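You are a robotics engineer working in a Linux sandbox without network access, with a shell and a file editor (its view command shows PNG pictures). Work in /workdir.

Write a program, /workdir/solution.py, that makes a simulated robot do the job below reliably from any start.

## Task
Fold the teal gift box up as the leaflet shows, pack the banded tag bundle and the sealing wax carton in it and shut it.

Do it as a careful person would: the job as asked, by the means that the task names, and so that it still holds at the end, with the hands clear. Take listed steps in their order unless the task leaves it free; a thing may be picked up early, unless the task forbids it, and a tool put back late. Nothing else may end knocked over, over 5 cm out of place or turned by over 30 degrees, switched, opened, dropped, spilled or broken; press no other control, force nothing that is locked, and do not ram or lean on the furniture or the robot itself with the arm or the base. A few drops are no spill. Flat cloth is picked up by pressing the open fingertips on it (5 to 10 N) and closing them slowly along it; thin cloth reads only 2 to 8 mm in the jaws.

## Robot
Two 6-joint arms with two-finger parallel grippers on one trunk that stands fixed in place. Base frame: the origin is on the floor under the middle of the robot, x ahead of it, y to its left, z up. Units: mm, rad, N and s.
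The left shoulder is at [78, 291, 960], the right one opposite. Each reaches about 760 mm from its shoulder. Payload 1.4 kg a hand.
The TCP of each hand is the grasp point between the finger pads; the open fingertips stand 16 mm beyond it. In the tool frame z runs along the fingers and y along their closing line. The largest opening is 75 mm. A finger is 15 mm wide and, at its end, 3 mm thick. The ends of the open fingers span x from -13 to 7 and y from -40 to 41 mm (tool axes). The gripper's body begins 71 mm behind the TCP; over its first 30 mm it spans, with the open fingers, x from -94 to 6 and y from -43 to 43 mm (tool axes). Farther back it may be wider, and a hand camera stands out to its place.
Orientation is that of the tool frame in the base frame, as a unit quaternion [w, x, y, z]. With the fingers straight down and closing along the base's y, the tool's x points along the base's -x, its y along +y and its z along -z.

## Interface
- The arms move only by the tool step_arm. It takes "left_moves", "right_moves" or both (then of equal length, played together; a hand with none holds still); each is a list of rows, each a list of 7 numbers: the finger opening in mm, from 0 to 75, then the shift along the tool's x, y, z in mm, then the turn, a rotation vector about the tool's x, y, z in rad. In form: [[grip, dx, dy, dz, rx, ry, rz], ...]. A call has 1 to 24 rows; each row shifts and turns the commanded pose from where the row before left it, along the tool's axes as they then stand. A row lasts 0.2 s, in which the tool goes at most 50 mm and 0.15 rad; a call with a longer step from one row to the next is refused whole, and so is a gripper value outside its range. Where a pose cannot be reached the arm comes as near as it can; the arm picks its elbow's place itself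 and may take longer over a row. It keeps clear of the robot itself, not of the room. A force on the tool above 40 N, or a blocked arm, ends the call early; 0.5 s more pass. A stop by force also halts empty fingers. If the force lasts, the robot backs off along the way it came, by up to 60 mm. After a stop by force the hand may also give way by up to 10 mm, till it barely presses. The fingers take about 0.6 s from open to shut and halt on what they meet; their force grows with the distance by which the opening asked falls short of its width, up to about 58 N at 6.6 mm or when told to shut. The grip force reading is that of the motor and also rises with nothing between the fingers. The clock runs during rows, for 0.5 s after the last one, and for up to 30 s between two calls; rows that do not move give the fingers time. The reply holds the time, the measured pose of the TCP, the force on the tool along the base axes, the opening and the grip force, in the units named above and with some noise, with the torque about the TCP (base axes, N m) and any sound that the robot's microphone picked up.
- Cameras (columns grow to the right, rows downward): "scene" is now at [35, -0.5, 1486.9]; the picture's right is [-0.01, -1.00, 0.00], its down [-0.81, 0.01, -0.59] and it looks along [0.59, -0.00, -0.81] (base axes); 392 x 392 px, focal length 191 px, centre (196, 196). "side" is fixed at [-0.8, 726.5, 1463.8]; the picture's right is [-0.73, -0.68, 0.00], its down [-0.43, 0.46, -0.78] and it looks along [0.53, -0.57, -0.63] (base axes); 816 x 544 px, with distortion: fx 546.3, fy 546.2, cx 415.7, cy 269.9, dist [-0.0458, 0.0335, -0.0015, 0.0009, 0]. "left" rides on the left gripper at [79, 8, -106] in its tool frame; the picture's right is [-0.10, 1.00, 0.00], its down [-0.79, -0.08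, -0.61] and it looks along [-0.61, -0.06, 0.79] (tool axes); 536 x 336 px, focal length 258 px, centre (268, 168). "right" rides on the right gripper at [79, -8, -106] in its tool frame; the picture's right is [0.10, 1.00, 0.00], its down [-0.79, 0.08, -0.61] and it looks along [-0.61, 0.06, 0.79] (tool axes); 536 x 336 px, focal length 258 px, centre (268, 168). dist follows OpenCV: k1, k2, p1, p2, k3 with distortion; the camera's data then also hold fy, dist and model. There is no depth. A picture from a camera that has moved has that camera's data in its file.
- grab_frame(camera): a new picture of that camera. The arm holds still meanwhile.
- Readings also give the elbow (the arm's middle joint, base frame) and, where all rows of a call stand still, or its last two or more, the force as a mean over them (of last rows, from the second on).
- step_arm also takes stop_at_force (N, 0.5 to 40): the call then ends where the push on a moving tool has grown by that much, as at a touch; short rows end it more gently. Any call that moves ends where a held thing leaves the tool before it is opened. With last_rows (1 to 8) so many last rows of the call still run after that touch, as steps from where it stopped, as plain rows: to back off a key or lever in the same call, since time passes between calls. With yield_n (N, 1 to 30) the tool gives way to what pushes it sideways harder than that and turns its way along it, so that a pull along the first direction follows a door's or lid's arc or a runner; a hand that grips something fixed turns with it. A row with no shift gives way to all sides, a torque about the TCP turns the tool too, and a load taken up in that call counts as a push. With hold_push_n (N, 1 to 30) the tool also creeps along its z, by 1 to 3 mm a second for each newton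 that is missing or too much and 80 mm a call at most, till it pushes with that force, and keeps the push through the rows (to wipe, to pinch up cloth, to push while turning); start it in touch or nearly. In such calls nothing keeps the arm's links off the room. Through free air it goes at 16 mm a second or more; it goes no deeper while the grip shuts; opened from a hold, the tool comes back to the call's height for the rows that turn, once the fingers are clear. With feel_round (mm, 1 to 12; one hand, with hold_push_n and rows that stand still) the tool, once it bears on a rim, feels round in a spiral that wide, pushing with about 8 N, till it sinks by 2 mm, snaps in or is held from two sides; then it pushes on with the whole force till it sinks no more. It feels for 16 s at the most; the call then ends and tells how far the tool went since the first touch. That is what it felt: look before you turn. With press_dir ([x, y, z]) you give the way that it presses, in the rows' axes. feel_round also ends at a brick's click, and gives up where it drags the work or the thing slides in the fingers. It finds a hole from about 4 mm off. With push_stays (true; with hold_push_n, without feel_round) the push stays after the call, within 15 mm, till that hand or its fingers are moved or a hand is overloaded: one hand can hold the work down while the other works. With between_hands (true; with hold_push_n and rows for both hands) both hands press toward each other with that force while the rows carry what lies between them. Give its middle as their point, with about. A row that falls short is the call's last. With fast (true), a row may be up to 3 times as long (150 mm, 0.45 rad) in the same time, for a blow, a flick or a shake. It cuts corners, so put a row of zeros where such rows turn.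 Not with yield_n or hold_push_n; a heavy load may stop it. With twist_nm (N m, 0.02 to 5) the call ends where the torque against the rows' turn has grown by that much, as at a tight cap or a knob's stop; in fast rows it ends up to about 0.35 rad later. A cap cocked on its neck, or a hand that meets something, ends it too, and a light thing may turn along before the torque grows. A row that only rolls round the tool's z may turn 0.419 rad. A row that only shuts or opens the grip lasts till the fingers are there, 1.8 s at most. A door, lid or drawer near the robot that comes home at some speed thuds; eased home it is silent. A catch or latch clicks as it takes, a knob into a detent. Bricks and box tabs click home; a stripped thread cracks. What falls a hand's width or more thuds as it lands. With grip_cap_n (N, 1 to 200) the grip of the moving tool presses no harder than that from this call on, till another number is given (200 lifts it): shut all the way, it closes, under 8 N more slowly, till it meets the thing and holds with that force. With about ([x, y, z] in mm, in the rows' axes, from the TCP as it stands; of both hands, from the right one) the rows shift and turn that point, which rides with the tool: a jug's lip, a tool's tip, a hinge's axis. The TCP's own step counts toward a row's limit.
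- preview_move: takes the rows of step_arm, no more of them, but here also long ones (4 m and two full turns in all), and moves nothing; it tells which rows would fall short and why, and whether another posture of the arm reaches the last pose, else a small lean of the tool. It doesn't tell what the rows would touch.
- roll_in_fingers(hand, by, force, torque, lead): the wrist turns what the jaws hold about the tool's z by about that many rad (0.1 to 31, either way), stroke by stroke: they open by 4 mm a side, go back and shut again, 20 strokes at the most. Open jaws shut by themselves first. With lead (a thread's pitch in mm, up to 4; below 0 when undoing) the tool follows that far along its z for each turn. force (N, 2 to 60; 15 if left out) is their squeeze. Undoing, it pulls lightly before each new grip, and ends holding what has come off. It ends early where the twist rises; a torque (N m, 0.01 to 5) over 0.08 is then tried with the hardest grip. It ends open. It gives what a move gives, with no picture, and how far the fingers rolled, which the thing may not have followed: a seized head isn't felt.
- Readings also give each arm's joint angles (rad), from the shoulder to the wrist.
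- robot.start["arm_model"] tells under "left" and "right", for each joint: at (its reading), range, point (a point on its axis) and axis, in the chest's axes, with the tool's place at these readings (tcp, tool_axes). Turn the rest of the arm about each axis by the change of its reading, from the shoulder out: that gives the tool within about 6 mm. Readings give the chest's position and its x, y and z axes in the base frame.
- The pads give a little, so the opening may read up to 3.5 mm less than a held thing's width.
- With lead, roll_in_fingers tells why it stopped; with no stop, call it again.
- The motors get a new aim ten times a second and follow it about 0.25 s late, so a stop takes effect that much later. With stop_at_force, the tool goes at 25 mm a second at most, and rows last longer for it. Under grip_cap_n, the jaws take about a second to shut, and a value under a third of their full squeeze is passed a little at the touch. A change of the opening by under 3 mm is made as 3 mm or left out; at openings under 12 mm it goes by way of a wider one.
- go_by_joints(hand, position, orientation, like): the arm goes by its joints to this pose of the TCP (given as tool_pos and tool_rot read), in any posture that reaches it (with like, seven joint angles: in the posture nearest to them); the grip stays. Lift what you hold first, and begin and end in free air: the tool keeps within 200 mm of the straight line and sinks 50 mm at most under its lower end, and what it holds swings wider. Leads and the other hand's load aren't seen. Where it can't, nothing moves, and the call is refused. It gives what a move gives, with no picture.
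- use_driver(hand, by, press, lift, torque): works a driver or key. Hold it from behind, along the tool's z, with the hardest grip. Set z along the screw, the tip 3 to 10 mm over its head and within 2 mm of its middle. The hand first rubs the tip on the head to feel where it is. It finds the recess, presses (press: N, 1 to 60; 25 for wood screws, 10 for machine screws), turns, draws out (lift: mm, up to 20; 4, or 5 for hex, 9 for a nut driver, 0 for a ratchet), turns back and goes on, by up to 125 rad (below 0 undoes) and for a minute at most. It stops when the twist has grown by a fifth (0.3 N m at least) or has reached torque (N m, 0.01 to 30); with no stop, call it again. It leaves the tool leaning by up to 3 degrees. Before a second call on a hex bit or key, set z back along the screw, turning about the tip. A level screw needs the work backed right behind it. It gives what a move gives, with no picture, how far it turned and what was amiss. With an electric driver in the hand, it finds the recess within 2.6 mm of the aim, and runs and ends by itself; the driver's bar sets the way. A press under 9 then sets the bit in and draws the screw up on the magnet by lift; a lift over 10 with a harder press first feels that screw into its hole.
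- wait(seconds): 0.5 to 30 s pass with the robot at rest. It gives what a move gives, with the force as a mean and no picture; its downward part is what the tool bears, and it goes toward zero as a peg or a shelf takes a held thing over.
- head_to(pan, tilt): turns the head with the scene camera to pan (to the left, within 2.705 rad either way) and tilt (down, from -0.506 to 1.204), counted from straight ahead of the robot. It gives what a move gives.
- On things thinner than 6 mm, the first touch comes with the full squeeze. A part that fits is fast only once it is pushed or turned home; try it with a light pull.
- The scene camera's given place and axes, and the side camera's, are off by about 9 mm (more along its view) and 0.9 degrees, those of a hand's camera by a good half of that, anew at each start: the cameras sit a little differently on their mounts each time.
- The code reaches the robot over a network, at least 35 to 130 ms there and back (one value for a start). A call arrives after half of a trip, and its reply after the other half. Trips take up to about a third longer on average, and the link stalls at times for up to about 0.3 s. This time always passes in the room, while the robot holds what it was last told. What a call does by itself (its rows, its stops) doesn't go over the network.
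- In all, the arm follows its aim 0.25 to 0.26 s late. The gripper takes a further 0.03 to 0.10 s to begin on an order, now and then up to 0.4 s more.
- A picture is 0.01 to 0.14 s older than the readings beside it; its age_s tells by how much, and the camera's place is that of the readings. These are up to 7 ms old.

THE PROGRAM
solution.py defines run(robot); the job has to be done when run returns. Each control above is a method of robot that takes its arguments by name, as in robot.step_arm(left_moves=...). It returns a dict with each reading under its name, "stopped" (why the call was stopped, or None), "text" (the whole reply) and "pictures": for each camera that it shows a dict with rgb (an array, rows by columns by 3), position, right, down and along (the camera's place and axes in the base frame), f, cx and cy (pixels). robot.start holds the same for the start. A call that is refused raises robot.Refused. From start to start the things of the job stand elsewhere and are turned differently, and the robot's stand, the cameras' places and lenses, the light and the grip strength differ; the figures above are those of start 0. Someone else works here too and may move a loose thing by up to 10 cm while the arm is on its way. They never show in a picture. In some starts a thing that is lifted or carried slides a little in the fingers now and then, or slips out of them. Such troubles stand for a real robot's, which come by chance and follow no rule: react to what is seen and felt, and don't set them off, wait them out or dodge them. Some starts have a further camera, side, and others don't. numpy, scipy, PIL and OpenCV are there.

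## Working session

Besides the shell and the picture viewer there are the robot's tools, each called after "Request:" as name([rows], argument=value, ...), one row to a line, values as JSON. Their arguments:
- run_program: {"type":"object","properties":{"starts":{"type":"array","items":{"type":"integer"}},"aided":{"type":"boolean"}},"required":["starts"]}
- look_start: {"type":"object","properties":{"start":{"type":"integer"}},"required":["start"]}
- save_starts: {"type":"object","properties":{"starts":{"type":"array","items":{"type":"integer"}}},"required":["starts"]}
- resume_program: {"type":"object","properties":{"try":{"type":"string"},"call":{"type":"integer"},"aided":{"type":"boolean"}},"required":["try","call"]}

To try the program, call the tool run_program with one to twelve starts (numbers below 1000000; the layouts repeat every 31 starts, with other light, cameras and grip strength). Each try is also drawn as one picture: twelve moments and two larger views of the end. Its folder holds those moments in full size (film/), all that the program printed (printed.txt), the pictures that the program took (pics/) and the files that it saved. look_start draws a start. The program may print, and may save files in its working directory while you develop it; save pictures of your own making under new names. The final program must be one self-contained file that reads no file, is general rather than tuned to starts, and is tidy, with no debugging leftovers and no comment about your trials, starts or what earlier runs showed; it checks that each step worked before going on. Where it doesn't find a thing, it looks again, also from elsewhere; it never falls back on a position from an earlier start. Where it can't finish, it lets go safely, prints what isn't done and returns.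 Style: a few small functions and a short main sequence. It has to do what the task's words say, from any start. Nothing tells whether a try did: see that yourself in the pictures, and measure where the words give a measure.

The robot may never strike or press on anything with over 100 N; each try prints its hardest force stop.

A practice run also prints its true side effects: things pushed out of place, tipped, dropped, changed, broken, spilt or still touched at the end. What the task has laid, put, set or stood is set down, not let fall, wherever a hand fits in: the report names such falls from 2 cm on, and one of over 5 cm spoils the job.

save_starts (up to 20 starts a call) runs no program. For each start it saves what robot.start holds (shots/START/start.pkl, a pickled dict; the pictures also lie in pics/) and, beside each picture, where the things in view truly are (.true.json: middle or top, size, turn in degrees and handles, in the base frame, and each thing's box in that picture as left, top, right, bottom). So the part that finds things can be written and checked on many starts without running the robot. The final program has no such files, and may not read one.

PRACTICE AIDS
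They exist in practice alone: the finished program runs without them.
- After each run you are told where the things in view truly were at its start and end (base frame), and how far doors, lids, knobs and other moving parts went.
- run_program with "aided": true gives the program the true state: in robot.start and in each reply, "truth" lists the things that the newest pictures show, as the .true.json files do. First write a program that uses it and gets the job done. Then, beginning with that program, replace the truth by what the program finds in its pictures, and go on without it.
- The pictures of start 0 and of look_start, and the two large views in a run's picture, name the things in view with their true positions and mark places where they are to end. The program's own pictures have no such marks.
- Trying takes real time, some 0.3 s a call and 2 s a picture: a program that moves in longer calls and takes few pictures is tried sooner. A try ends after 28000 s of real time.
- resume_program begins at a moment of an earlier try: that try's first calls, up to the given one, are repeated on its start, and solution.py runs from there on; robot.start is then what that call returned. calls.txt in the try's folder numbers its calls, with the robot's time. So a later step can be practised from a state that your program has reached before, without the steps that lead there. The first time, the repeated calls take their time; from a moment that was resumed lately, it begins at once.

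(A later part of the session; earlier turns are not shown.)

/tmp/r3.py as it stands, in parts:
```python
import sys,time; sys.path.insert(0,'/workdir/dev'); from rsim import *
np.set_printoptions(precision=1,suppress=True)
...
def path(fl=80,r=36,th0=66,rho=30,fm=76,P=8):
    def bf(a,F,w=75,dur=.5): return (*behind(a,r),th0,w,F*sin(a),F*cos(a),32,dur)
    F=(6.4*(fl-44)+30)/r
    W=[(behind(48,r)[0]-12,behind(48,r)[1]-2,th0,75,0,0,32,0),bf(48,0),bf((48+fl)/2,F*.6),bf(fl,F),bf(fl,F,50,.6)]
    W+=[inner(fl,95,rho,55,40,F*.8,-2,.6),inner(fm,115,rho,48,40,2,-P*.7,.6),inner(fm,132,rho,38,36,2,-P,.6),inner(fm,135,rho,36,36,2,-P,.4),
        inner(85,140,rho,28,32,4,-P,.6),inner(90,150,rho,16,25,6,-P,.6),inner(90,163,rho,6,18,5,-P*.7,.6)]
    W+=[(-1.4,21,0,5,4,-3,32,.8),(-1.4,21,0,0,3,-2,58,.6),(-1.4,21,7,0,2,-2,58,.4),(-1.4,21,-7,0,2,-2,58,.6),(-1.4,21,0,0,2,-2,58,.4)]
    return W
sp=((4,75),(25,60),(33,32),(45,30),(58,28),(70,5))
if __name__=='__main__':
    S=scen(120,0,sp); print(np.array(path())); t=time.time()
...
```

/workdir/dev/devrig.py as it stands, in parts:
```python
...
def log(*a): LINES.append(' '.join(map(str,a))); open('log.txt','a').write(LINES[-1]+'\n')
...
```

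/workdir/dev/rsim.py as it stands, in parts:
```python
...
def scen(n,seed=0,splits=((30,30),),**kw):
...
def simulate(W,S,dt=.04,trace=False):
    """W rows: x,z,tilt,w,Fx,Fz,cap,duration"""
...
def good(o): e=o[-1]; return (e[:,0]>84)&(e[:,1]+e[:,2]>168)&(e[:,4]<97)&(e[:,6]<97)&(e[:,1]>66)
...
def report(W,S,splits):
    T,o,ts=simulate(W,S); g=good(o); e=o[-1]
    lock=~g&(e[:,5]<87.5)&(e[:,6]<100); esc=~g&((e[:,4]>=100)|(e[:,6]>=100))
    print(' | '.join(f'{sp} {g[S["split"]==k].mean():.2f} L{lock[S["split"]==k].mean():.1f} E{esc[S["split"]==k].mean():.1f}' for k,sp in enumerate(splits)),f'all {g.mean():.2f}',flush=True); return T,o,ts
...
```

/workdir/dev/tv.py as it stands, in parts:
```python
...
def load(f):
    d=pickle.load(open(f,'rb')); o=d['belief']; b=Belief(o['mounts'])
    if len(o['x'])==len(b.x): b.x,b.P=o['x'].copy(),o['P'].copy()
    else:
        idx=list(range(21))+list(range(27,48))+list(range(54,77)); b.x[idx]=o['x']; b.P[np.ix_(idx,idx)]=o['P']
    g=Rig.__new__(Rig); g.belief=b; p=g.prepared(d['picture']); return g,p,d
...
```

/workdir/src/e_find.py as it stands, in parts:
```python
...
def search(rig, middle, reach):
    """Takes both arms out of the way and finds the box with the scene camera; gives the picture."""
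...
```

```bash
cd /workdir; cat > dev/res.py <<'E'
import os; os.environ['OMP_NUM_THREADS']=os.environ['OPENBLAS_NUM_THREADS']='1'
import sys,time,pickle; sys.path.insert(0,'/workdir/dev'); from rsim import *
np.set_printoptions(precision=1,suppress=True,linewidth=150)
sp=((28,58),(33,32),(45,32),(58,28),(48,52),(70,8),(28,68))
def reward(o,W):
    e=o[-1]; tot=e[:,1]+e[:,2]; c=lambda x:np.clip(x,0,1); ears=(np.maximum(e[:,4],e[:,6])<97)
    return good(o)+.3*c((e[:,1]-45)/30)*(tot>150)+.4*c((tot-110)/65)*ears+.2*ears+.2*c((e[:,5]-80)/8)*ears-.02*np.maximum(abs(W[:,:,4])-7,0).sum(1)-.02*np.maximum(-W[:,:,5]-11,0).sum(1)
if __name__=='__main__':
    name=sys.argv[1]; W=np.array(pickle.load(open(f'/tmp/es_{name}.pkl','rb')),float); r=np.random.default_rng(int(time.time())); K=len(W)
    sig=np.zeros((K,8)); sig[3:,:6]=(2,2,3,2,1.2,1.2); sig[-5:,3]=0; sig[-5:,0]=0; sig[-3:,2]=1.5; sig[3,3]=0
    sm=np.exp(-.5*((np.arange(K)[:,None]-np.arange(K))/.8)**2); sm/=norm(sm,axis=1)[:,None]; m=0
    for g in range(int(sys.argv[2])):
        n=168; S=scen(n,r.integers(1e9),sp); S={k:np.concatenate([v,v]) for k,v in S.items()}; E=sm@r.normal(size=(n,K,8)); Ws=W+np.concatenate([E,-E])*sig
        Ws[...,3]=np.clip(Ws[...,3],0,75); Ws[...,2]=np.minimum(Ws[...,2],72)
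        T,o,ts=simulate(Ws,S,.05); R=np.nan_to_num(reward(o,Ws)); gr=((R[:n]-R[n:])[:,None,None]*E).mean(0)/2; m=.6*m+gr
        W=W+1.1*m*sig; W[:,3]=np.clip(W[:,3],0,75); W[:,2]=np.minimum(W[:,2],68)
        print(g,round(R.mean(),2),round(good(o).mean(),2),flush=True); pickle.dump(W,open(f'/tmp/es_{name}.pkl','wb'))
    print(W); report(W,scen(210,1,sp),sp)
E
python3 - <<'E'
import sys,pickle; sys.path[:0]=['/tmp','/workdir/dev']
import r3
pickle.dump(r3.path(fm=70,P=7),open('/tmp/es_a.pkl','wb'))
pickle.dump(r3.path(fl=72,r=38,th0=68,fm=66,P=6),open('/tmp/es_b.pkl','wb'))
E
nohup python3 dev/res.py a 70 > /tmp/es_a.log 2>&1 &
nohup python3 dev/res.py b 70 > /tmp/es_b.log 2>&1 &
sleep 1; cat src/i_pack.py src/j_shut.py
```

```text
# ---------------------------------------------------------------- packing

BOARD, THICK = 6, 16


class Item:
    """A thing to pack, known by the white paper on its top. `paper` is that paper's length and width; a band runs down the sides."""

    def __init__(self, name, width, paper, banded):
        self.name, self.width, self.paper, self.banded = name, width, vec(*paper), banded
        self.place = None

    def pattern(self, rim, floor, side):
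        """Points just inside the paper's outline, and just outside each of its edges. `side` tells which flank is in view."""
        inner, outers = [], []
        for axis, sign in product((0, 1), (-1, 1)):
            z = floor + (0 if self.banded and (axis, sign) == (1, side) else THICK)
            for points, beyond in ((inner, -rim), (outers, rim)):
                edge = np.outer(np.linspace(-.8, .8, 7), self.paper / 2)
                edge[:, axis] = sign * (self.paper[axis] / 2 + beyond)
                points.append(raised(edge, z))
        return np.vstack(inner + [raised([(0, 0)] * 4, floor + THICK)]), outers

    def locate(self, rig, picture, middle, reach, floor=BOARD):
        """The best place near `middle` in a picture, with its contrast."""
        r, _, b = cv2.split(cv2.GaussianBlur(picture['rgb'].astype(np.float32), (0, 0), .6))
        pale = np.where(np.isnan(picture['teal']), .75, np.where(picture['teal'] > .08, .55, np.clip(b / (r + 3), .5, 1)))
        eye = rig.belief.camera(picture)[:3, 3]
        for rim, steps in ((6, (4, 4, 10)), (5 if picture['name'] == 'scene' else 2.5, (1, 1, 2))):
            towards = apply(inv(flat_pose(*middle)), eye)
            side = np.sign(towards[1]) * (rim < 5 and abs(towards[1]) > 24)
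            contrast, middle = best_place(rig, picture, pale, *self.pattern(rim, floor, side), *around(middle, reach, steps))
            reach = (7, 7, 12)
        return contrast, middle


def find_items(rig, items, packed):
    """Looks for the items in a scene picture, trying the palest spots but those in the box where something is packed."""
    for pan, tilt in ((None, None), (-.3, .9), (0, 1.)):
        rig.park(*HANDS)
        if pan is not None:
            rig.take(rig.robot.head_to(pan=pan, tilt=tilt))
        picture = rig.picture('scene')
        if spot_items(rig, picture, items, packed):
            return
    raise Trouble(' or '.join(f'the {item.name}' for item in items) + ' cannot be found')


def spot_items(rig, picture, items, packed):
    cells = np.stack(np.meshgrid(np.arange(220, 880, 4), np.arange(-480, 250, 4), TABLE + BOARD + THICK), -1)[:, :, 0]
    r, _, b = (seen_at(rig, picture, image, cells, 0) for image in cv2.split(picture['rgb'].astype(np.float32)))
    pale = np.where(seen_at(rig, picture, picture['teal'], cells) < .08, np.clip(b / (r + 3), .5, 1), .6)
    blobs = gaussian_filter(pale, 3) - gaussian_filter(pale, 8)
    peaks = (blobs == maximum_filter(blobs, 9)) & (blobs > .015) & (rig.table.inside(cells) > 0)
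    for spot in packed:
        peaks &= norm((cells - apply(rig.belief.box(), spot))[..., :2], axis=-1) > 40
    spots = cells[peaks][np.argsort(-blobs[peaks])[:10]]
    for item in items:
        found = [item.locate(rig, picture, (x, y, 0), (28 if item.paper[0] > 50 else 12,) * 2 + (90,)) for x, y, _ in spots]
        contrast, item.place = max(found, key=lambda one: one[0], default=(0, None))
        if contrast < .08:
            return False
        spots = spots[norm(spots[:, :2] - item.place[:2], axis=1) > 50]
    return True


SLOTS = [(37, 4, 90), (-37, 4, 90), (0, 38, 0), (0, -30, 0)]     # pairs of places side by side in the box


def grasp(item, flip, skew, tilt, pitch, width):
    """The aim that takes an item across its width, in the frame of the floor under its middle."""
    height = 7.5 * abs(sin(pitch)) + width / 2 * abs(sin(tilt))
    return Aim((0, 0, height), hand_axes(90 + 180 * flip + skew, tilt, 90 + skew, pitch), width)


def pick_aims(rig, item, **hold):
    aim = grasp(item, width=75 if hold['skew'] else item.width + 24, **hold).seen_from(inv(rig.belief.box()) @ flat_pose(*item.place, TABLE + BOARD))
    shut = aim.but(opening=item.width, grip=0)
    return dict(above=[aim.shifted(0, 0, 66)], down=[aim.shifted(0, 0, 26), *still(aim.but(pace=10), 2)], grip=[shut],
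                lift=[shut.shifted(0, 0, 12).but(pace=8), shut.shifted(0, 0, 76).but(pace=25)], free=[aim, aim, aim.shifted(0, 0, 62)])


def put_aims(item, slot, turn, **hold):
    u, v, heading = SLOTS[slot]
    aim = grasp(item, width=item.width, **{**hold, 'flip': 0, 'skew': 0}).seen_from(flat_pose(u, v, heading + turn, 2 * HALF))
    held, loose = aim.but(grip=0), aim.but(opening=item.width + 13)
    return dict(above=[held.shifted(0, 0, 76)], down=[held.shifted(0, 0, 14).but(pace=18), *still(held.shifted(0, 0, -3).but(pace=5), 2)],
                free=[loose, loose, loose.shifted(0, 0, 20).but(pace=12), loose.shifted(0, 0, 75)])


def put_move(rig, item, slots, tilts=(0,), pitches=range(-40, 41, 10)):
    return Move(rig, RIGHT, lambda **option: put_aims(item, **option), ('base',), slot=(slots, 0), turn=((0, 180), 0), tilt=(tilts, 0), pitch=(pitches, 0))


def plan_transfer(rig, item, slots):
    """The moves that pick an item up and put it down with one and the same grip, and their lower score."""
    tilts, pitches = (0, -6, 6), range(-40, 41, 10)
    pick = Move(rig, RIGHT, lambda **hold: pick_aims(rig, item, **hold), flip=FLIPS, skew=((0, -15, 15, -28, 28), .002), tilt=(tilts, .004), pitch=(pitches, .0005))
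    put = put_move(rig, item, slots, tilts, pitches)
    picks, puts = (move.scores(rig.belief.place[None]).reshape(-1, len(tilts) * len(pitches)) for move in (pick, put))
    both = np.minimum(picks.max(0), puts.max(0)) + .2 * (picks.max(0) + puts.max(0))
    grip = both.argmax()
    for move, scores in ((pick, picks), (put, puts)):
        move.settle_on(scores[:, grip].argmax() * len(both) + grip)
    return pick, put, picks[:, grip].max(), puts[:, grip].max()


def draw_nearer(rig, item):
    """Hooks a fingertip behind an item that is out of reach and draws it toward the arm, its nearer end first."""
    frame, to_box = flat_pose(*item.place, TABLE + BOARD), inv(rig.belief.box())
    out = np.r_[item.place[:2] - SHOULDER[RIGHT][:2], 0]
    out /= norm(out)
    along, across = out @ frame[:3, :2]
    off = -20 * np.sign(along) * abs(across)
    edge = apply(frame, (off, 0, 9)) + out * min((47 + abs(off)) / (abs(along) + 1e-6), item.width / 2 / (abs(across) + 1e-6))
    heading = np.degrees(np.arctan2(out[1], out[0]))

    def build(lean, roll):
        aim = Aim(edge + out * (8 + (7 + 7 * cos(roll)) * sin(lean) / cos(lean)), hand_axes(heading + 90 + roll, lean, heading), 0, pace=10)
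        end = aim.shifted(*-75 * out)
        stages = dict(above=[aim.eased(*(0, 0, 60) - 40 * out)], down=[aim.eased(0, 0, 22), aim], draw=[end],
                      free=[end.eased(0, 0, 25), end.eased(0, 0, 65)])
        return {stage: [one.seen_from(to_box) for one in aims] for stage, aims in stages.items()}
    move = Move(rig, RIGHT, build, lean=(range(20, 61, 5), .0005), roll=((-90, -60, 0, 60, 90), 0))
    move.choose()
    move.come()
    move.do('above', 'down', 'draw', 'free')


def holds(rig, item):
    return -7 < rig.arms[RIGHT].width - item.width < 6


def pick_up(rig, item, pick):
    """Looks closely at the item and takes it; tells whether it is in the hand."""
    pick.come()
    pick.do('above', grip_cap_n=200)
    contrast, place = item.locate(rig, rig.picture(RIGHT), item.place, (24, 24, 30))
    if contrast < .1:
        return False
    item.place = place
    pick.rebuild()
    pick.do('above', 'down')
    pick.do('grip', grip_cap_n=11)
    if holds(rig, item) and pick.do('lift') and holds(rig, item):
        return True
    rig.go({RIGHT: [aim.but(pace=15) for aim in pick.aims['grip']]})
    pick.let_go()
    return False


def put_down(rig, item, put):
    """Carries the item into the box and sets it down; tells whether it is seen lying there."""
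    put.rebuild()
    rig.travel(RIGHT, put.aims['above'][0], 78, gently=True)
    if not holds(rig, item):
        return False
    rig.belief.unsettle(3, 1.5)
    if not rig.look(RIGHT):
        rig.belief.unsettle(40, 12)
        rig.look('scene')
    put.do('above', 'down')
    put.let_go()
    sight(rig, RIGHT)
    u, v, heading = SLOTS[put.option['slot']]
    middle = (*apply(rig.belief.box(), (u, v, 0))[:2], heading + rig.belief.place[2])
    return any(item.locate(rig, rig.picture(camera), middle, (24, 24, 30), 2 * HALF)[0] > .08 for camera in (RIGHT, 'scene'))


def pack(rig, wishes):
    items, packed = [Item('sealing wax carton', 42, (88, 35), False), Item('banded tag bundle', 48, (36, 48), True)], []
    make_room(rig, [put_move(rig, items[0], (slot,), pitches=(-20, 0, 20)) for slot in (0, 1)], wishes, .03)
    for _ in range(10):
        find_items(rig, items, packed)
        item = min(items, key=lambda one: norm(one.place[:2] - SHOULDER[RIGHT][:2]))
        spot = apply(inv(rig.belief.box()), (*item.place[:2], TABLE))
        if abs(spot).max() > 68:
            slots = [max(range(len(SLOTS)), key=lambda slot: norm(SLOTS[slot][:2] - packed[0][:2]))] if packed else range(len(SLOTS))
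            pick, put, picking, putting = plan_transfer(rig, item, slots)
            if picking < -.04:
                draw_nearer(rig, item)
                continue
            if putting < 0 and make_room(rig, [put_move(rig, item, slots, (put.option['tilt'],), (put.option['pitch'],))], wishes):
                continue
            if not (pick_up(rig, item, pick) and put_down(rig, item, put)):
                continue
            spot = vec(*SLOTS[put.option['slot']][:2], 0)
        items.remove(item)
        packed.append(spot)
        if not items:
            return
    raise Trouble(' and '.join(f'the {item.name}' for item in items) + ' could not be put in')


# ---------------------------------------------------------------- the lid

def lid_frames(rig, back, lid, **others):
    return panel_frames({**rig.belief.angles(), 'back': back, 'lid': lid, **others})


def slope(rig):
    """How far the lid is from lying flat on the box."""
    return 180 - rig.belief.angles()['back'] - rig.belief.angles()['lid']


def crease_move(rig):
    """The jaws take the flap and swing the lid up while the back wall is held down."""
    def build(pitch, flip):
        at, angles = across((0, 0), 90, 0, pitch, flip), rig.belief.angles()

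        def on_flap(lid, width, radius=14, grip=None):
            _, v, z = apply(lid_frames(rig, 0, lid)['flap'], (0, 300.6 + radius, 0))
            return at(v, z, min(lid + angles['flap'] - 90, 25), width, pace=30, grip=grip)
        rest = angles['lid']
        swing = [on_flap(lid, 3, grip=0) for lid in (15, 30, 45, 65) if lid > rest + 5]
        return dict(above=[on_flap(rest, 36, 75)], down=[on_flap(rest, 36)], grip=[on_flap(rest, 3, grip=0)], swing=swing + still(swing[-1], 11),
                    free=[on_flap(50, 3, grip=0), on_flap(32, 3, grip=0), on_flap(32, 40), on_flap(32, 40), on_flap(30, 40, 75)])
    return Move(rig, LEFT, build, ('flap', 'lid'), {'swing': {'lid': 65}, 'free': {'lid': 28}},
                press_move(rig, RIGHT, [(0, 116), (-30, 116), (30, 116)], 9, {'lid': 65}), pitch=PITCHES, flip=FLIPS)


def crease_lid(rig):
    for _ in range(3):
        move = crease_move(rig)
        move.begin()
        move.do('above', 'down', grip_cap_n=200)
        move.do('grip', grip_cap_n=25)
        if 0 < rig.arms[LEFT].width + 3.5 < 12:
            move.do('swing', 'free') or move.let_go()
        else:
            rig.go({LEFT: move.aims['down'] * 2 + move.aims['above']})
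        move.holder.let_go()
        expect_all(rig, {'back': 2, 'lid': 22}, 9)
        sight(rig, LEFT, 5, 2.5)
        if rig.belief.angles()['lid'] > 15:
            return
    raise Trouble("the lid's crease does not stay folded")


def on_lid(rig, axes, back, lid, reach, force=0, pace=15):
    """A shut fingertip on the lid's outer face, `reach` beyond its crease."""
    aim, _ = touching(lid_frames(rig, back, lid), 'lid', (0, 137.6 + reach), axes, drop=np.clip((65 - back - lid) * .6, 0, 22))
    return aim.but(push=force * vec(0, -sin(back + lid), cos(back + lid)), pace=pace)


def sweep_move(rig):
    """A finger slips under the lid and pushes it over near its crease, so that the back wall rises first."""
    def build(pitch, flip):
        def at(back, lid, reach, tilt, force, pace=15):
            return on_lid(rig, hand_axes(90 + 180 * flip, tilt, -90, pitch * (1 - 2 * flip)), back, lid, reach, force, pace)
        back, lid = rig.belief.angles()['back'], rig.belief.angles()['lid']
        steps = [(12, 35, 130, 48, 0, 25), (28, 40, 110, 48, 1, 25), (42, 30, 50, 48, 2, 25), (55, 30, 16, 48, 3), (72, 32, 14, 48, 4), (90, 32, 14, 48, 5)]
        swing = [at(*step) for step in steps if step[0] > min(back + 5, 80)]
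        first = at(back, lid, 140 if back < 20 else 25, 48, 0, 25)
        return dict(above=[first.eased(0, 40, 25)], near=[first.eased(0, 25, 0), first], swing=swing + still(swing[-1], 5),
                    enter=[at(90, 45, 28, 42, 4, 8), at(90, 56, 34, 35, 4.5, 6)], hold=[at(88, 60, 34, 28, 0, 6).but(push=(0, -.5, -5.5))],
                    down=[at(88, lid, 34, 28, 0, 6).but(push=(0, -1, -force)) for lid, force in ((72, 7), (80, 8), (83, 9), (90, 9))])
    folds = {'swing': {'back': 90, 'lid': 32}, **dict.fromkeys(('enter', 'hold'), {'back': 90, 'lid': 56}), 'down': {'back': 90, 'lid': 90}}
    return Move(rig, LEFT, build, ('back', 'lid', 'flap'), folds, backstop(rig), pitch=(range(-45, 46, 15), .002), flip=FLIPS)


def backstop(rig):
    """Two open fingertips stand against the front wall."""
    def build(flip, lean, toward):
        aim, _ = touching(panel_frames(rig.belief.angles()), 'front', (0, -117), hand_axes(180 * flip, lean, 90 + toward), 66)
        return dict(above=[aim.eased(0, -16, 50)], down=[aim.eased(0, -14, 0)], hold=[aim.shifted(0, -1, 0).but(pace=8)],
                    free=[aim.eased(0, -22, 4), aim.eased(0, -50, 70)])
    return Move(rig, RIGHT, build, FRONT, flip=FLIPS, lean=((45, 52), 0), toward=((0, -15, 15, -30, 30), .003))


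def tuck_move(rig, start=None):
    """A shut fingertip bends the flap in and guides it down behind the front wall; then it presses the lid home."""
    def build(flip, pitch, toward):
        axes, rest, high = hand_axes(90 + 180 * flip, 52, 90 + toward, pitch), rig.belief.angles()['flap'], start or np.clip(slope(rig), 20, 45)

        def at(rise, flap):
            aim, back = touching(lid_frames(rig, 89, 91 - rise, flap=flap), 'flap', (0, 326.6), axes)
            hinge = vec(0, 86.6, 52.4) - aim.place
            return aim.but(push=hinge / norm(hinge) * 3 * max(flap - rest, 0) / 26, pace=8), back
        first, back = at(high, rest)
        down = [at(20, 105)[0], at(12, 101)[0]]
        home = Aim((0, -50, 58), axes, 0, push=(0, 0, -8), pace=8)
        bend = [at(high - i, flap)[0] for i, flap in enumerate((85, 97, 106), 1)]
        return dict(above=[first.eased(*45 * back)], push=[first.eased(*10 * back), first, *bend[:-1]], bent=bend[-1:],
                    down=down + [down[1].eased(0, -10, 2)], over=[down[1].eased(0, -25, 40)], home=[home.eased(0, 0, 30), *landing(home), *still(home, 4)],
                    free=[home.eased(), home.eased(0, -60, 75)])
    folds = {stage: {'back': 89, 'lid': lid} for stage, lid in (('above', 58), ('push', 60), ('bent', 60), ('down', 80), ('over', 85), ('home', 90), ('free', 90))}
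    return Move(rig, RIGHT, build, ('lid', 'flap'), folds, flip=FLIPS, pitch=((0, -15, 15), .002), toward=((0, -15, 15, -30, 30), .002))


def lower_lid(rig):
    """Swings the lid over till it stands a little open under the left finger; gives that move."""
    sweep = sweep_move(rig)
    sweep.begin()
    sweep.do('above', 'near', 'swing', 'enter', 'hold', brace=.7)
    sweep.holder.let_go()
    rig.belief.expect('back', 88, 4)
    rig.belief.expect('lid', 57, 10)
    return sweep


def tuck_in(rig, sweep):
    tuck = tuck_move(rig)
    tuck.choose()
    tuck.come()
    for _ in range(5):
        tuck.rebuild()
        tuck.do('above')
        rig.belief.unsettle(4, 2)
        if not (rig.look(RIGHT) or rig.look('scene')) or 22 < slope(rig) < 40:
            break
        hold = sweep.aims['hold'][-1]
        sweep.aims['hold'] = still(hold.but(push=hold.push - (0, 0, np.clip(.09 * (slope(rig) - 31), -1.5, 1.5))), 3)
        sweep.do('hold')
        rig.belief.expect('lid', rig.belief.angles()['lid'] + .5 * (slope(rig) - 31), 8)
    tuck.rebuild()
    tuck.holder, sweep.landed = sweep, rig.off_aim(LEFT, sweep.aims['hold'][-1])
    tuck.do('above', 'push', brace=.5)
    more = tuck.insist('bent', 3, .5)
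    down = [aim.but(push=aim.push + more * aim.push.any()) for aim in tuck.aims['down']]
    rig.go({LEFT: sweep.aims['down'][:3], RIGHT: down})
    sweep.aims['hold'] = sweep.aims['down'][3:]
    tuck.do('over', 'home', brace=.01)
    last = sweep.aims['hold'][-1]
    rig.go({LEFT: [last.eased(), last.eased(0, 50, 85)], RIGHT: tuck.aims['free']})


def shut(rig):
    crease_lid(rig)
    for _ in range(4):
        make_room(rig, [sweep_move(rig), tuck_move(rig, 32)], enough=.02)
        tuck_in(rig, lower_lid(rig))
        rig.take(rig.robot.wait(seconds=2))
        expect_all(rig, {'near wing': 92, 'far wing': 92, 'flap': 90}, 4)
        rig.belief.expect('back', 85, 7)
        rig.belief.expect('lid', 78, 15)
        sight(rig, RIGHT, 5, 2.5)
        if slope(rig) < 8:
            return
        rig.belief.expect('flap', 68, 8)
        sight(rig, RIGHT)
    raise Trouble('the lid does not stay shut')
```

```bash
cd /workdir; cat > /tmp/ls1.py <<'E'
import re,glob
rows=[]
for f in sorted(glob.glob('/workdir/runs/0[45][09]_start*/log.txt')):
    if '040' in f: continue
    name=None; sh=[]; opt=''; ang={}
    for l in open(f):
        if l.startswith('== '): name=' '.join(l.split()[1:])
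        if '> fold_move' in l: opt=' '.join(l.split()[3:7]); sh=[]; g=None
        for k,v in re.findall(r' (\w+)=(-?\d+)',l): ang[k]=int(v)
        key={'fold far':'far','fold near':'near','fold top':'top','fold flap':'flap','fold far wing':'fw','fold near wing':'nw'}.get(name)
        if not key: continue
        cur=lambda: ang.get(key,0)+(ang.get('inner',0) if key=='top' else 0)
        m=re.search(r' o(-?[\d.]+)',l)
        if m:
            if not sh: before=cur()
            sh.append(float(m[1]))
        m=re.search(r'l grip e(\[.*?\]) g(\d+)/(\d+)',l)
        if m and sh: g=(m[1],m[2],m[3])
        if ' look ' in l and sh and g: rows.append((f.split('/')[-2],key,before,cur(),sh,g,opt)); sh=[]; g=None
for r in rows:
    if r[2]<8: print(r[0][:3],r[0][9:],r[1],r[2],'->',r[3],'OK ' if r[3]>=9 else 'BAD',r[4],*r[5],r[6])
E
python3 /tmp/ls1.py | sort -k7,7 | cut -c1-130; tail -2 /tmp/es_a.log /tmp/es_b.log
```

```text
050 0 far 0 -> 0 BAD [0.96, -0.05, 0.94, -0.01, 0.99, -0.01] [1 -10 -3] 65 10 al0 pi0 fl0 le0
050 0 far 0 -> 0 BAD [0.96, 0.04, 1.0, 0.01, 0.98, -0.05] [0 -10 -3] 66 16 al0 pi0 fl0 le0
050 0 far 0 -> 0 BAD [1.01, 0.04, 0.98, -0.03, 0.77, 0.01] [1 -9 -3] 64 8 al0 pi0 fl0 le0
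050 12 far 0 -> 0 BAD [0.91, -0.12, 0.91, -0.16, 0.96, -0.1] [-0 2 -5] 64 15 al0 pi0 fl1 le0
050 12 far 0 -> 0 BAD [0.93, -0.07, 0.91, -0.05, 0.94, -0.06] [-1 3 -5] 65 12 al0 pi0 fl1 le0
050 12 far 0 -> 0 BAD [0.94, -0.04, 0.93, -0.02, 0.99, -0.11] [-0 1 -5] 64 12 al0 pi0 fl1 le0
050 12 far 0 -> 0 BAD [0.96, -0.04, 0.9, -0.05, 0.95, -0.1] [-0 1 -5] 64 16 al0 pi0 fl1 le0
050 12 far 0 -> 0 BAD [0.96, -0.07, 0.94, -0.11, 0.94, -0.11] [0 1 -4] 63 15 al0 pi0 fl1 le0
050 12 far 0 -> 0 BAD [0.98, -0.03, 0.93, -0.08, 0.88, -0.11] [-0 2 -5] 63 15 al0 pi0 fl1 le0
050 12 near 0 -> 0 BAD [-0.04, -0.0, -0.04, 0.34] [-21 -8 -2] 55 2 al-35 pi0 fl0 le0
050 12 near 0 -> 0 BAD [-0.17, -0.06, -0.02, 0.42, -0.14, 0.72] [-24 -8 -2] 54 3 al0 pi0 fl0 le0
050 14 far 0 -> 0 BAD [0.81, -0.18, 0.86, -0.17, 0.86, -0.18] [1 1 -7] 65 12 al0 pi0 fl1 le0
050 14 far 0 -> 0 BAD [0.87, -0.06, 0.91, -0.16, 0.88, -0.11] [1 4 -7] 65 12 al0 pi0 fl1 le0
050 14 far 0 -> 0 BAD [0.87, -0.11, 0.86, -0.18, 0.88, 0.61] [0 2 -7] 69 12 al0 pi0 fl1 le0
050 19 far 0 -> 0 BAD [0.91, -0.07, 0.96, 0.01, 0.95, -0.07] [-0 -4 -5] 69 13 al35 pi0 fl0 le0
050 27 far 0 -> 0 BAD [0.86, -0.03, 1.0, 0.01, 0.75, 0.03] [3 5 -4] 65 9 al0 pi0 fl1 le0
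050 27 far 0 -> 0 BAD [0.96, 0.04, 1.0, 0.02, 0.47, 0.01] [3 6 -4] 65 14 al0 pi0 fl1 le0
050 5 far 0 -> 0 BAD [0.84, -0.08, 0.81, -0.09, 0.84, -0.08] [-0 -3 -5] 65 13 al35 pi0 fl0 le0
050 5 far 0 -> 0 BAD [0.88, -0.08, 0.85, -0.03, 0.9, -0.12] [-1 -2 -6] 66 17 al35 pi0 fl0 le0
050 6 far 0 -> 0 BAD [0.86, -0.1, 0.93, -0.14, 0.91, -0.13] [1 2 -4] 66 15 al0 pi0 fl1 le0
050 6 far 0 -> 0 BAD [0.86, -0.11, 0.93, -0.13, 0.9, -0.09] [1 2 -4] 67 8 al0 pi0 fl1 le0
050 6 far 0 -> 0 BAD [0.96, -0.11, 0.9, -0.11, 0.89, -0.15] [2 1 -4] 65 15 al0 pi0 fl1 le0
050 9 top 0 -> 0 BAD [0.91, -0.08, 0.96, -0.07, 0.9, -0.04] [-0 0 -4] 66 15 al-15 pi0 fl0 le0
050 9 top 0 -> 0 BAD [0.92, -0.03, 0.9, -0.05, 0.94, -0.0] [0 1 -4] 66 15 al0 pi0 fl0 le0
050 0 far 0 -> 11 OK  [0.98, -0.0, 1.03, 0.04, 0.8, -0.02] [1 -10 -3] 65 12 al0 pi0 fl0 le0
050 0 near 0 -> 13 OK  [0.83, -0.12, 0.93, -0.1, 0.91, -0.11] [-6 -5 -4] 64 9 al0 pi-10 fl0 le15
050 0 top 0 -> 17 OK  [0.48, -0.01, 0.69, 0.01, 0.7, 0.07] [-0 -2 -2] 72 14 al-15 pi0 fl1 le0
050 12 far 0 -> 14 OK  [0.88, -0.08, 0.88, -0.09, 0.9, -0.1] [-0 2 -4] 64 16 al0 pi0 fl1 le0
050 12 near 0 -> 18 OK  [-0.14, 0.0, -0.08, 0.24] [-20 -6 -2] 50 1 al-35 pi0 fl0 le0
050 12 top 0 -> 13 OK  [0.24] [2 -1 -6] 69 15 al-15 pi0 fl1 le0
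050 14 far 0 -> 20 OK  [0.82, -0.12, 0.85, -0.15, 0.86, -0.11] [1 2 -6] 67 15 al0 pi0 fl1 le0
050 14 far 0 -> 20 OK  [0.87, 0.6, 0.49, 0.25] [-13 -9 -7] 59 6 al0 pi0 fl1 le0
050 14 far 0 -> 20 OK  [0.87, 0.8, 0.59, 0.27] [-15 -11 -7] 55 7 al0 pi0 fl1 le0
050 14 far 0 -> 20 OK  [0.88, 0.76, 0.4, 0.22] [-12 -11 -7] 60 8 al0 pi0 fl1 le0
050 14 far 0 -> 20 OK  [0.89, 0.61, 0.51, 0.32] [-13 -11 -8] 60 8 al0 pi0 fl1 le0
050 14 far 0 -> 20 OK  [0.89, 0.62, 0.4, 0.4, 0.33] [-12 -12 -7] 59 7 al0 pi0 fl1 le0
050 14 far 0 -> 20 OK  [0.89, 0.7, 0.51, 0.35] [-14 -11 -7] 56 7 al0 pi0 fl1 le0
050 14 far 0 -> 20 OK  [0.9, 0.57, 0.47, 0.4, 0.37] [-13 -12 -7] 56 9 al0 pi0 fl1 le0
050 14 far 0 -> 20 OK  [0.9, 0.6, 0.43, 0.42, 0.28] [-13 -12 -7] 59 6 al0 pi0 fl1 le0
050 14 far 0 -> 20 OK  [0.9, 0.72, 0.32] [-12 -11 -8] 60 8 al0 pi0 fl1 le0
050 14 far 0 -> 20 OK  [0.91, 0.57, 0.45, 0.3] [-12 -12 -7] 60 7 al0 pi0 fl1 le0
050 14 far 1 -> 22 OK  [0.9] [-6 -13 -7] 49 8 al0 pi0 fl1 le0
050 14 near 0 -> 20 OK  [-0.07, -0.01, 0.07, 0.26] [-20 -13 -5] 56 2 al-35 pi0 fl0 le0
050 14 top 0 -> 18 OK  [0.3] [-1 -2 -5] 69 12 al0 pi0 fl1 le0
050 19 far 0 -> 23 OK  [0.94, -0.09, 0.92, -0.05, 0.5, -0.04] [-0 -5 -5] 67 15 al35 pi0 fl0 le0
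050 19 near 0 -> 18 OK  [0.49, -0.08, 0.92, -0.06, 0.68, -0.09] [-4 2 -4] 65 14 al0 pi0 fl1 le8
050 19 top 0 -> 14 OK  [0.13] [-1 -0 -6] 66 10 al-15 pi10 fl1 le0
050 2 far 0 -> 22 OK  [0.04, 0.92, -0.07, 0.82, -0.06, 0.91] [5 -3 -4] 64 14 al0 pi0 fl0 le0
050 2 near 0 -> 24 OK  [0.3] [-4 1 -3] 66 14 al0 pi0 fl1 le0
050 2 top 0 -> 16 OK  [0.88, -0.07, 0.89, -0.0, 0.93, -0.03] [-2 0 -3] 66 13 al-15 pi0 fl0 le0
050 23 far 0 -> 23 OK  [0.25] [1 1 -4] 65 13 al-35 pi0 fl1 le0
050 23 near 0 -> 15 OK  [0.81, -0.01, 0.85, 0.04, 0.6, 0.03] [-6 -5 -3] 68 12 al0 pi-20 fl0 le15
050 23 top 0 -> 18 OK  [0.58, -0.01, 0.62, -0.02, 0.75, -0.08] [-0 1 -6] 72 11 al-15 pi10 fl1 le0
050 27 far 0 -> 20 OK  [0.89, -0.01, 0.3] [3 5 -4] 64 14 al0 pi0 fl1 le0
050 27 near 0 -> 13 OK  [0.88, -0.11, 0.88, -0.15, 0.9, -0.1] [-4 6 -3] 64 10 al0 pi0 fl0 le15
050 27 top 0 -> 14 OK  [0.49, -0.0, 0.71, -0.04, 0.68, 0.04] [1 -1 -5] 68 8 al-15 pi10 fl1 le0
050 5 far 0 -> 18 OK  [0.69, -0.09, 0.87, -0.1, 0.65, -0.16] [-0 -3 -6] 65 9 al35 pi0 fl0 le0
050 5 near 0 -> 23 OK  [0.55, -0.06, 0.72, 0.01, 0.82, 0.12] [-5 4 -3] 66 11 al-35 pi0 fl1 le0
050 5 top 0 -> 14 OK  [0.42, -0.16, 0.83, -0.04, 0.89, 0.06] [-5 -1 -6] 64 8 al-15 pi20 fl0 le0
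050 6 far 0 -> 16 OK  [0.89, -0.17, 0.9, -0.12, 0.21] [2 1 -4] 64 16 al0 pi0 fl1 le0
050 6 near 0 -> 9 OK  [0.94, -0.14, 1.0, -0.06, 0.73, -0.09] [-6 -1 -3] 64 15 al0 pi0 fl0 le0
050 6 top 0 -> 21 OK  [0.58, -0.08, 0.84, -0.07, 0.82, -0.08] [1 -2 -3] 68 15 al15 pi0 fl1 le0
050 9 far 0 -> 18 OK  [0.51, -0.09, 0.62, -0.02, 0.76, -0.03] [2 1 -4] 65 12 al0 pi0 fl0 le0
050 9 near 0 -> 24 OK  [0.43, -0.05, 0.78, 0.12] [-4 2 -4] 65 8 al35 pi0 fl1 le0
050 9 top 0 -> 16 OK  [0.95, -0.05, 0.93, -0.06, 0.91, -0.03] [0 1 -4] 66 15 al0 pi0 fl0 le0tail: option used in invalid context -- 2
```

```bash
cd /workdir; tail -n 6 /tmp/es_a.log; echo ----; tail -n 6 /tmp/es_b.log; ps aux | grep res.py | head; wc -l src/*
```

```text
6 1.42 0.53
7 1.41 0.53
8 1.51 0.59
9 1.57 0.64
10 1.54 0.6
11 1.52 0.61
----
7 1.36 0.46
8 1.44 0.52
9 1.5 0.55
10 1.5 0.55
11 1.43 0.52
12 1.47 0.55
agent     5544  0.0  0.0   4320  2648 ?        S    07:47   0:00 grep res.py
  198 src/a_geo.py
   89 src/b_box.py
  298 src/c_see.py
  294 src/d_move.py
   99 src/e_find.py
  276 src/f_plan.py
  173 src/g_fold.py
  136 src/h_front.py
  194 src/i_pack.py
  150 src/j_shut.py
   95 src/k_main.py
 2002 total
```

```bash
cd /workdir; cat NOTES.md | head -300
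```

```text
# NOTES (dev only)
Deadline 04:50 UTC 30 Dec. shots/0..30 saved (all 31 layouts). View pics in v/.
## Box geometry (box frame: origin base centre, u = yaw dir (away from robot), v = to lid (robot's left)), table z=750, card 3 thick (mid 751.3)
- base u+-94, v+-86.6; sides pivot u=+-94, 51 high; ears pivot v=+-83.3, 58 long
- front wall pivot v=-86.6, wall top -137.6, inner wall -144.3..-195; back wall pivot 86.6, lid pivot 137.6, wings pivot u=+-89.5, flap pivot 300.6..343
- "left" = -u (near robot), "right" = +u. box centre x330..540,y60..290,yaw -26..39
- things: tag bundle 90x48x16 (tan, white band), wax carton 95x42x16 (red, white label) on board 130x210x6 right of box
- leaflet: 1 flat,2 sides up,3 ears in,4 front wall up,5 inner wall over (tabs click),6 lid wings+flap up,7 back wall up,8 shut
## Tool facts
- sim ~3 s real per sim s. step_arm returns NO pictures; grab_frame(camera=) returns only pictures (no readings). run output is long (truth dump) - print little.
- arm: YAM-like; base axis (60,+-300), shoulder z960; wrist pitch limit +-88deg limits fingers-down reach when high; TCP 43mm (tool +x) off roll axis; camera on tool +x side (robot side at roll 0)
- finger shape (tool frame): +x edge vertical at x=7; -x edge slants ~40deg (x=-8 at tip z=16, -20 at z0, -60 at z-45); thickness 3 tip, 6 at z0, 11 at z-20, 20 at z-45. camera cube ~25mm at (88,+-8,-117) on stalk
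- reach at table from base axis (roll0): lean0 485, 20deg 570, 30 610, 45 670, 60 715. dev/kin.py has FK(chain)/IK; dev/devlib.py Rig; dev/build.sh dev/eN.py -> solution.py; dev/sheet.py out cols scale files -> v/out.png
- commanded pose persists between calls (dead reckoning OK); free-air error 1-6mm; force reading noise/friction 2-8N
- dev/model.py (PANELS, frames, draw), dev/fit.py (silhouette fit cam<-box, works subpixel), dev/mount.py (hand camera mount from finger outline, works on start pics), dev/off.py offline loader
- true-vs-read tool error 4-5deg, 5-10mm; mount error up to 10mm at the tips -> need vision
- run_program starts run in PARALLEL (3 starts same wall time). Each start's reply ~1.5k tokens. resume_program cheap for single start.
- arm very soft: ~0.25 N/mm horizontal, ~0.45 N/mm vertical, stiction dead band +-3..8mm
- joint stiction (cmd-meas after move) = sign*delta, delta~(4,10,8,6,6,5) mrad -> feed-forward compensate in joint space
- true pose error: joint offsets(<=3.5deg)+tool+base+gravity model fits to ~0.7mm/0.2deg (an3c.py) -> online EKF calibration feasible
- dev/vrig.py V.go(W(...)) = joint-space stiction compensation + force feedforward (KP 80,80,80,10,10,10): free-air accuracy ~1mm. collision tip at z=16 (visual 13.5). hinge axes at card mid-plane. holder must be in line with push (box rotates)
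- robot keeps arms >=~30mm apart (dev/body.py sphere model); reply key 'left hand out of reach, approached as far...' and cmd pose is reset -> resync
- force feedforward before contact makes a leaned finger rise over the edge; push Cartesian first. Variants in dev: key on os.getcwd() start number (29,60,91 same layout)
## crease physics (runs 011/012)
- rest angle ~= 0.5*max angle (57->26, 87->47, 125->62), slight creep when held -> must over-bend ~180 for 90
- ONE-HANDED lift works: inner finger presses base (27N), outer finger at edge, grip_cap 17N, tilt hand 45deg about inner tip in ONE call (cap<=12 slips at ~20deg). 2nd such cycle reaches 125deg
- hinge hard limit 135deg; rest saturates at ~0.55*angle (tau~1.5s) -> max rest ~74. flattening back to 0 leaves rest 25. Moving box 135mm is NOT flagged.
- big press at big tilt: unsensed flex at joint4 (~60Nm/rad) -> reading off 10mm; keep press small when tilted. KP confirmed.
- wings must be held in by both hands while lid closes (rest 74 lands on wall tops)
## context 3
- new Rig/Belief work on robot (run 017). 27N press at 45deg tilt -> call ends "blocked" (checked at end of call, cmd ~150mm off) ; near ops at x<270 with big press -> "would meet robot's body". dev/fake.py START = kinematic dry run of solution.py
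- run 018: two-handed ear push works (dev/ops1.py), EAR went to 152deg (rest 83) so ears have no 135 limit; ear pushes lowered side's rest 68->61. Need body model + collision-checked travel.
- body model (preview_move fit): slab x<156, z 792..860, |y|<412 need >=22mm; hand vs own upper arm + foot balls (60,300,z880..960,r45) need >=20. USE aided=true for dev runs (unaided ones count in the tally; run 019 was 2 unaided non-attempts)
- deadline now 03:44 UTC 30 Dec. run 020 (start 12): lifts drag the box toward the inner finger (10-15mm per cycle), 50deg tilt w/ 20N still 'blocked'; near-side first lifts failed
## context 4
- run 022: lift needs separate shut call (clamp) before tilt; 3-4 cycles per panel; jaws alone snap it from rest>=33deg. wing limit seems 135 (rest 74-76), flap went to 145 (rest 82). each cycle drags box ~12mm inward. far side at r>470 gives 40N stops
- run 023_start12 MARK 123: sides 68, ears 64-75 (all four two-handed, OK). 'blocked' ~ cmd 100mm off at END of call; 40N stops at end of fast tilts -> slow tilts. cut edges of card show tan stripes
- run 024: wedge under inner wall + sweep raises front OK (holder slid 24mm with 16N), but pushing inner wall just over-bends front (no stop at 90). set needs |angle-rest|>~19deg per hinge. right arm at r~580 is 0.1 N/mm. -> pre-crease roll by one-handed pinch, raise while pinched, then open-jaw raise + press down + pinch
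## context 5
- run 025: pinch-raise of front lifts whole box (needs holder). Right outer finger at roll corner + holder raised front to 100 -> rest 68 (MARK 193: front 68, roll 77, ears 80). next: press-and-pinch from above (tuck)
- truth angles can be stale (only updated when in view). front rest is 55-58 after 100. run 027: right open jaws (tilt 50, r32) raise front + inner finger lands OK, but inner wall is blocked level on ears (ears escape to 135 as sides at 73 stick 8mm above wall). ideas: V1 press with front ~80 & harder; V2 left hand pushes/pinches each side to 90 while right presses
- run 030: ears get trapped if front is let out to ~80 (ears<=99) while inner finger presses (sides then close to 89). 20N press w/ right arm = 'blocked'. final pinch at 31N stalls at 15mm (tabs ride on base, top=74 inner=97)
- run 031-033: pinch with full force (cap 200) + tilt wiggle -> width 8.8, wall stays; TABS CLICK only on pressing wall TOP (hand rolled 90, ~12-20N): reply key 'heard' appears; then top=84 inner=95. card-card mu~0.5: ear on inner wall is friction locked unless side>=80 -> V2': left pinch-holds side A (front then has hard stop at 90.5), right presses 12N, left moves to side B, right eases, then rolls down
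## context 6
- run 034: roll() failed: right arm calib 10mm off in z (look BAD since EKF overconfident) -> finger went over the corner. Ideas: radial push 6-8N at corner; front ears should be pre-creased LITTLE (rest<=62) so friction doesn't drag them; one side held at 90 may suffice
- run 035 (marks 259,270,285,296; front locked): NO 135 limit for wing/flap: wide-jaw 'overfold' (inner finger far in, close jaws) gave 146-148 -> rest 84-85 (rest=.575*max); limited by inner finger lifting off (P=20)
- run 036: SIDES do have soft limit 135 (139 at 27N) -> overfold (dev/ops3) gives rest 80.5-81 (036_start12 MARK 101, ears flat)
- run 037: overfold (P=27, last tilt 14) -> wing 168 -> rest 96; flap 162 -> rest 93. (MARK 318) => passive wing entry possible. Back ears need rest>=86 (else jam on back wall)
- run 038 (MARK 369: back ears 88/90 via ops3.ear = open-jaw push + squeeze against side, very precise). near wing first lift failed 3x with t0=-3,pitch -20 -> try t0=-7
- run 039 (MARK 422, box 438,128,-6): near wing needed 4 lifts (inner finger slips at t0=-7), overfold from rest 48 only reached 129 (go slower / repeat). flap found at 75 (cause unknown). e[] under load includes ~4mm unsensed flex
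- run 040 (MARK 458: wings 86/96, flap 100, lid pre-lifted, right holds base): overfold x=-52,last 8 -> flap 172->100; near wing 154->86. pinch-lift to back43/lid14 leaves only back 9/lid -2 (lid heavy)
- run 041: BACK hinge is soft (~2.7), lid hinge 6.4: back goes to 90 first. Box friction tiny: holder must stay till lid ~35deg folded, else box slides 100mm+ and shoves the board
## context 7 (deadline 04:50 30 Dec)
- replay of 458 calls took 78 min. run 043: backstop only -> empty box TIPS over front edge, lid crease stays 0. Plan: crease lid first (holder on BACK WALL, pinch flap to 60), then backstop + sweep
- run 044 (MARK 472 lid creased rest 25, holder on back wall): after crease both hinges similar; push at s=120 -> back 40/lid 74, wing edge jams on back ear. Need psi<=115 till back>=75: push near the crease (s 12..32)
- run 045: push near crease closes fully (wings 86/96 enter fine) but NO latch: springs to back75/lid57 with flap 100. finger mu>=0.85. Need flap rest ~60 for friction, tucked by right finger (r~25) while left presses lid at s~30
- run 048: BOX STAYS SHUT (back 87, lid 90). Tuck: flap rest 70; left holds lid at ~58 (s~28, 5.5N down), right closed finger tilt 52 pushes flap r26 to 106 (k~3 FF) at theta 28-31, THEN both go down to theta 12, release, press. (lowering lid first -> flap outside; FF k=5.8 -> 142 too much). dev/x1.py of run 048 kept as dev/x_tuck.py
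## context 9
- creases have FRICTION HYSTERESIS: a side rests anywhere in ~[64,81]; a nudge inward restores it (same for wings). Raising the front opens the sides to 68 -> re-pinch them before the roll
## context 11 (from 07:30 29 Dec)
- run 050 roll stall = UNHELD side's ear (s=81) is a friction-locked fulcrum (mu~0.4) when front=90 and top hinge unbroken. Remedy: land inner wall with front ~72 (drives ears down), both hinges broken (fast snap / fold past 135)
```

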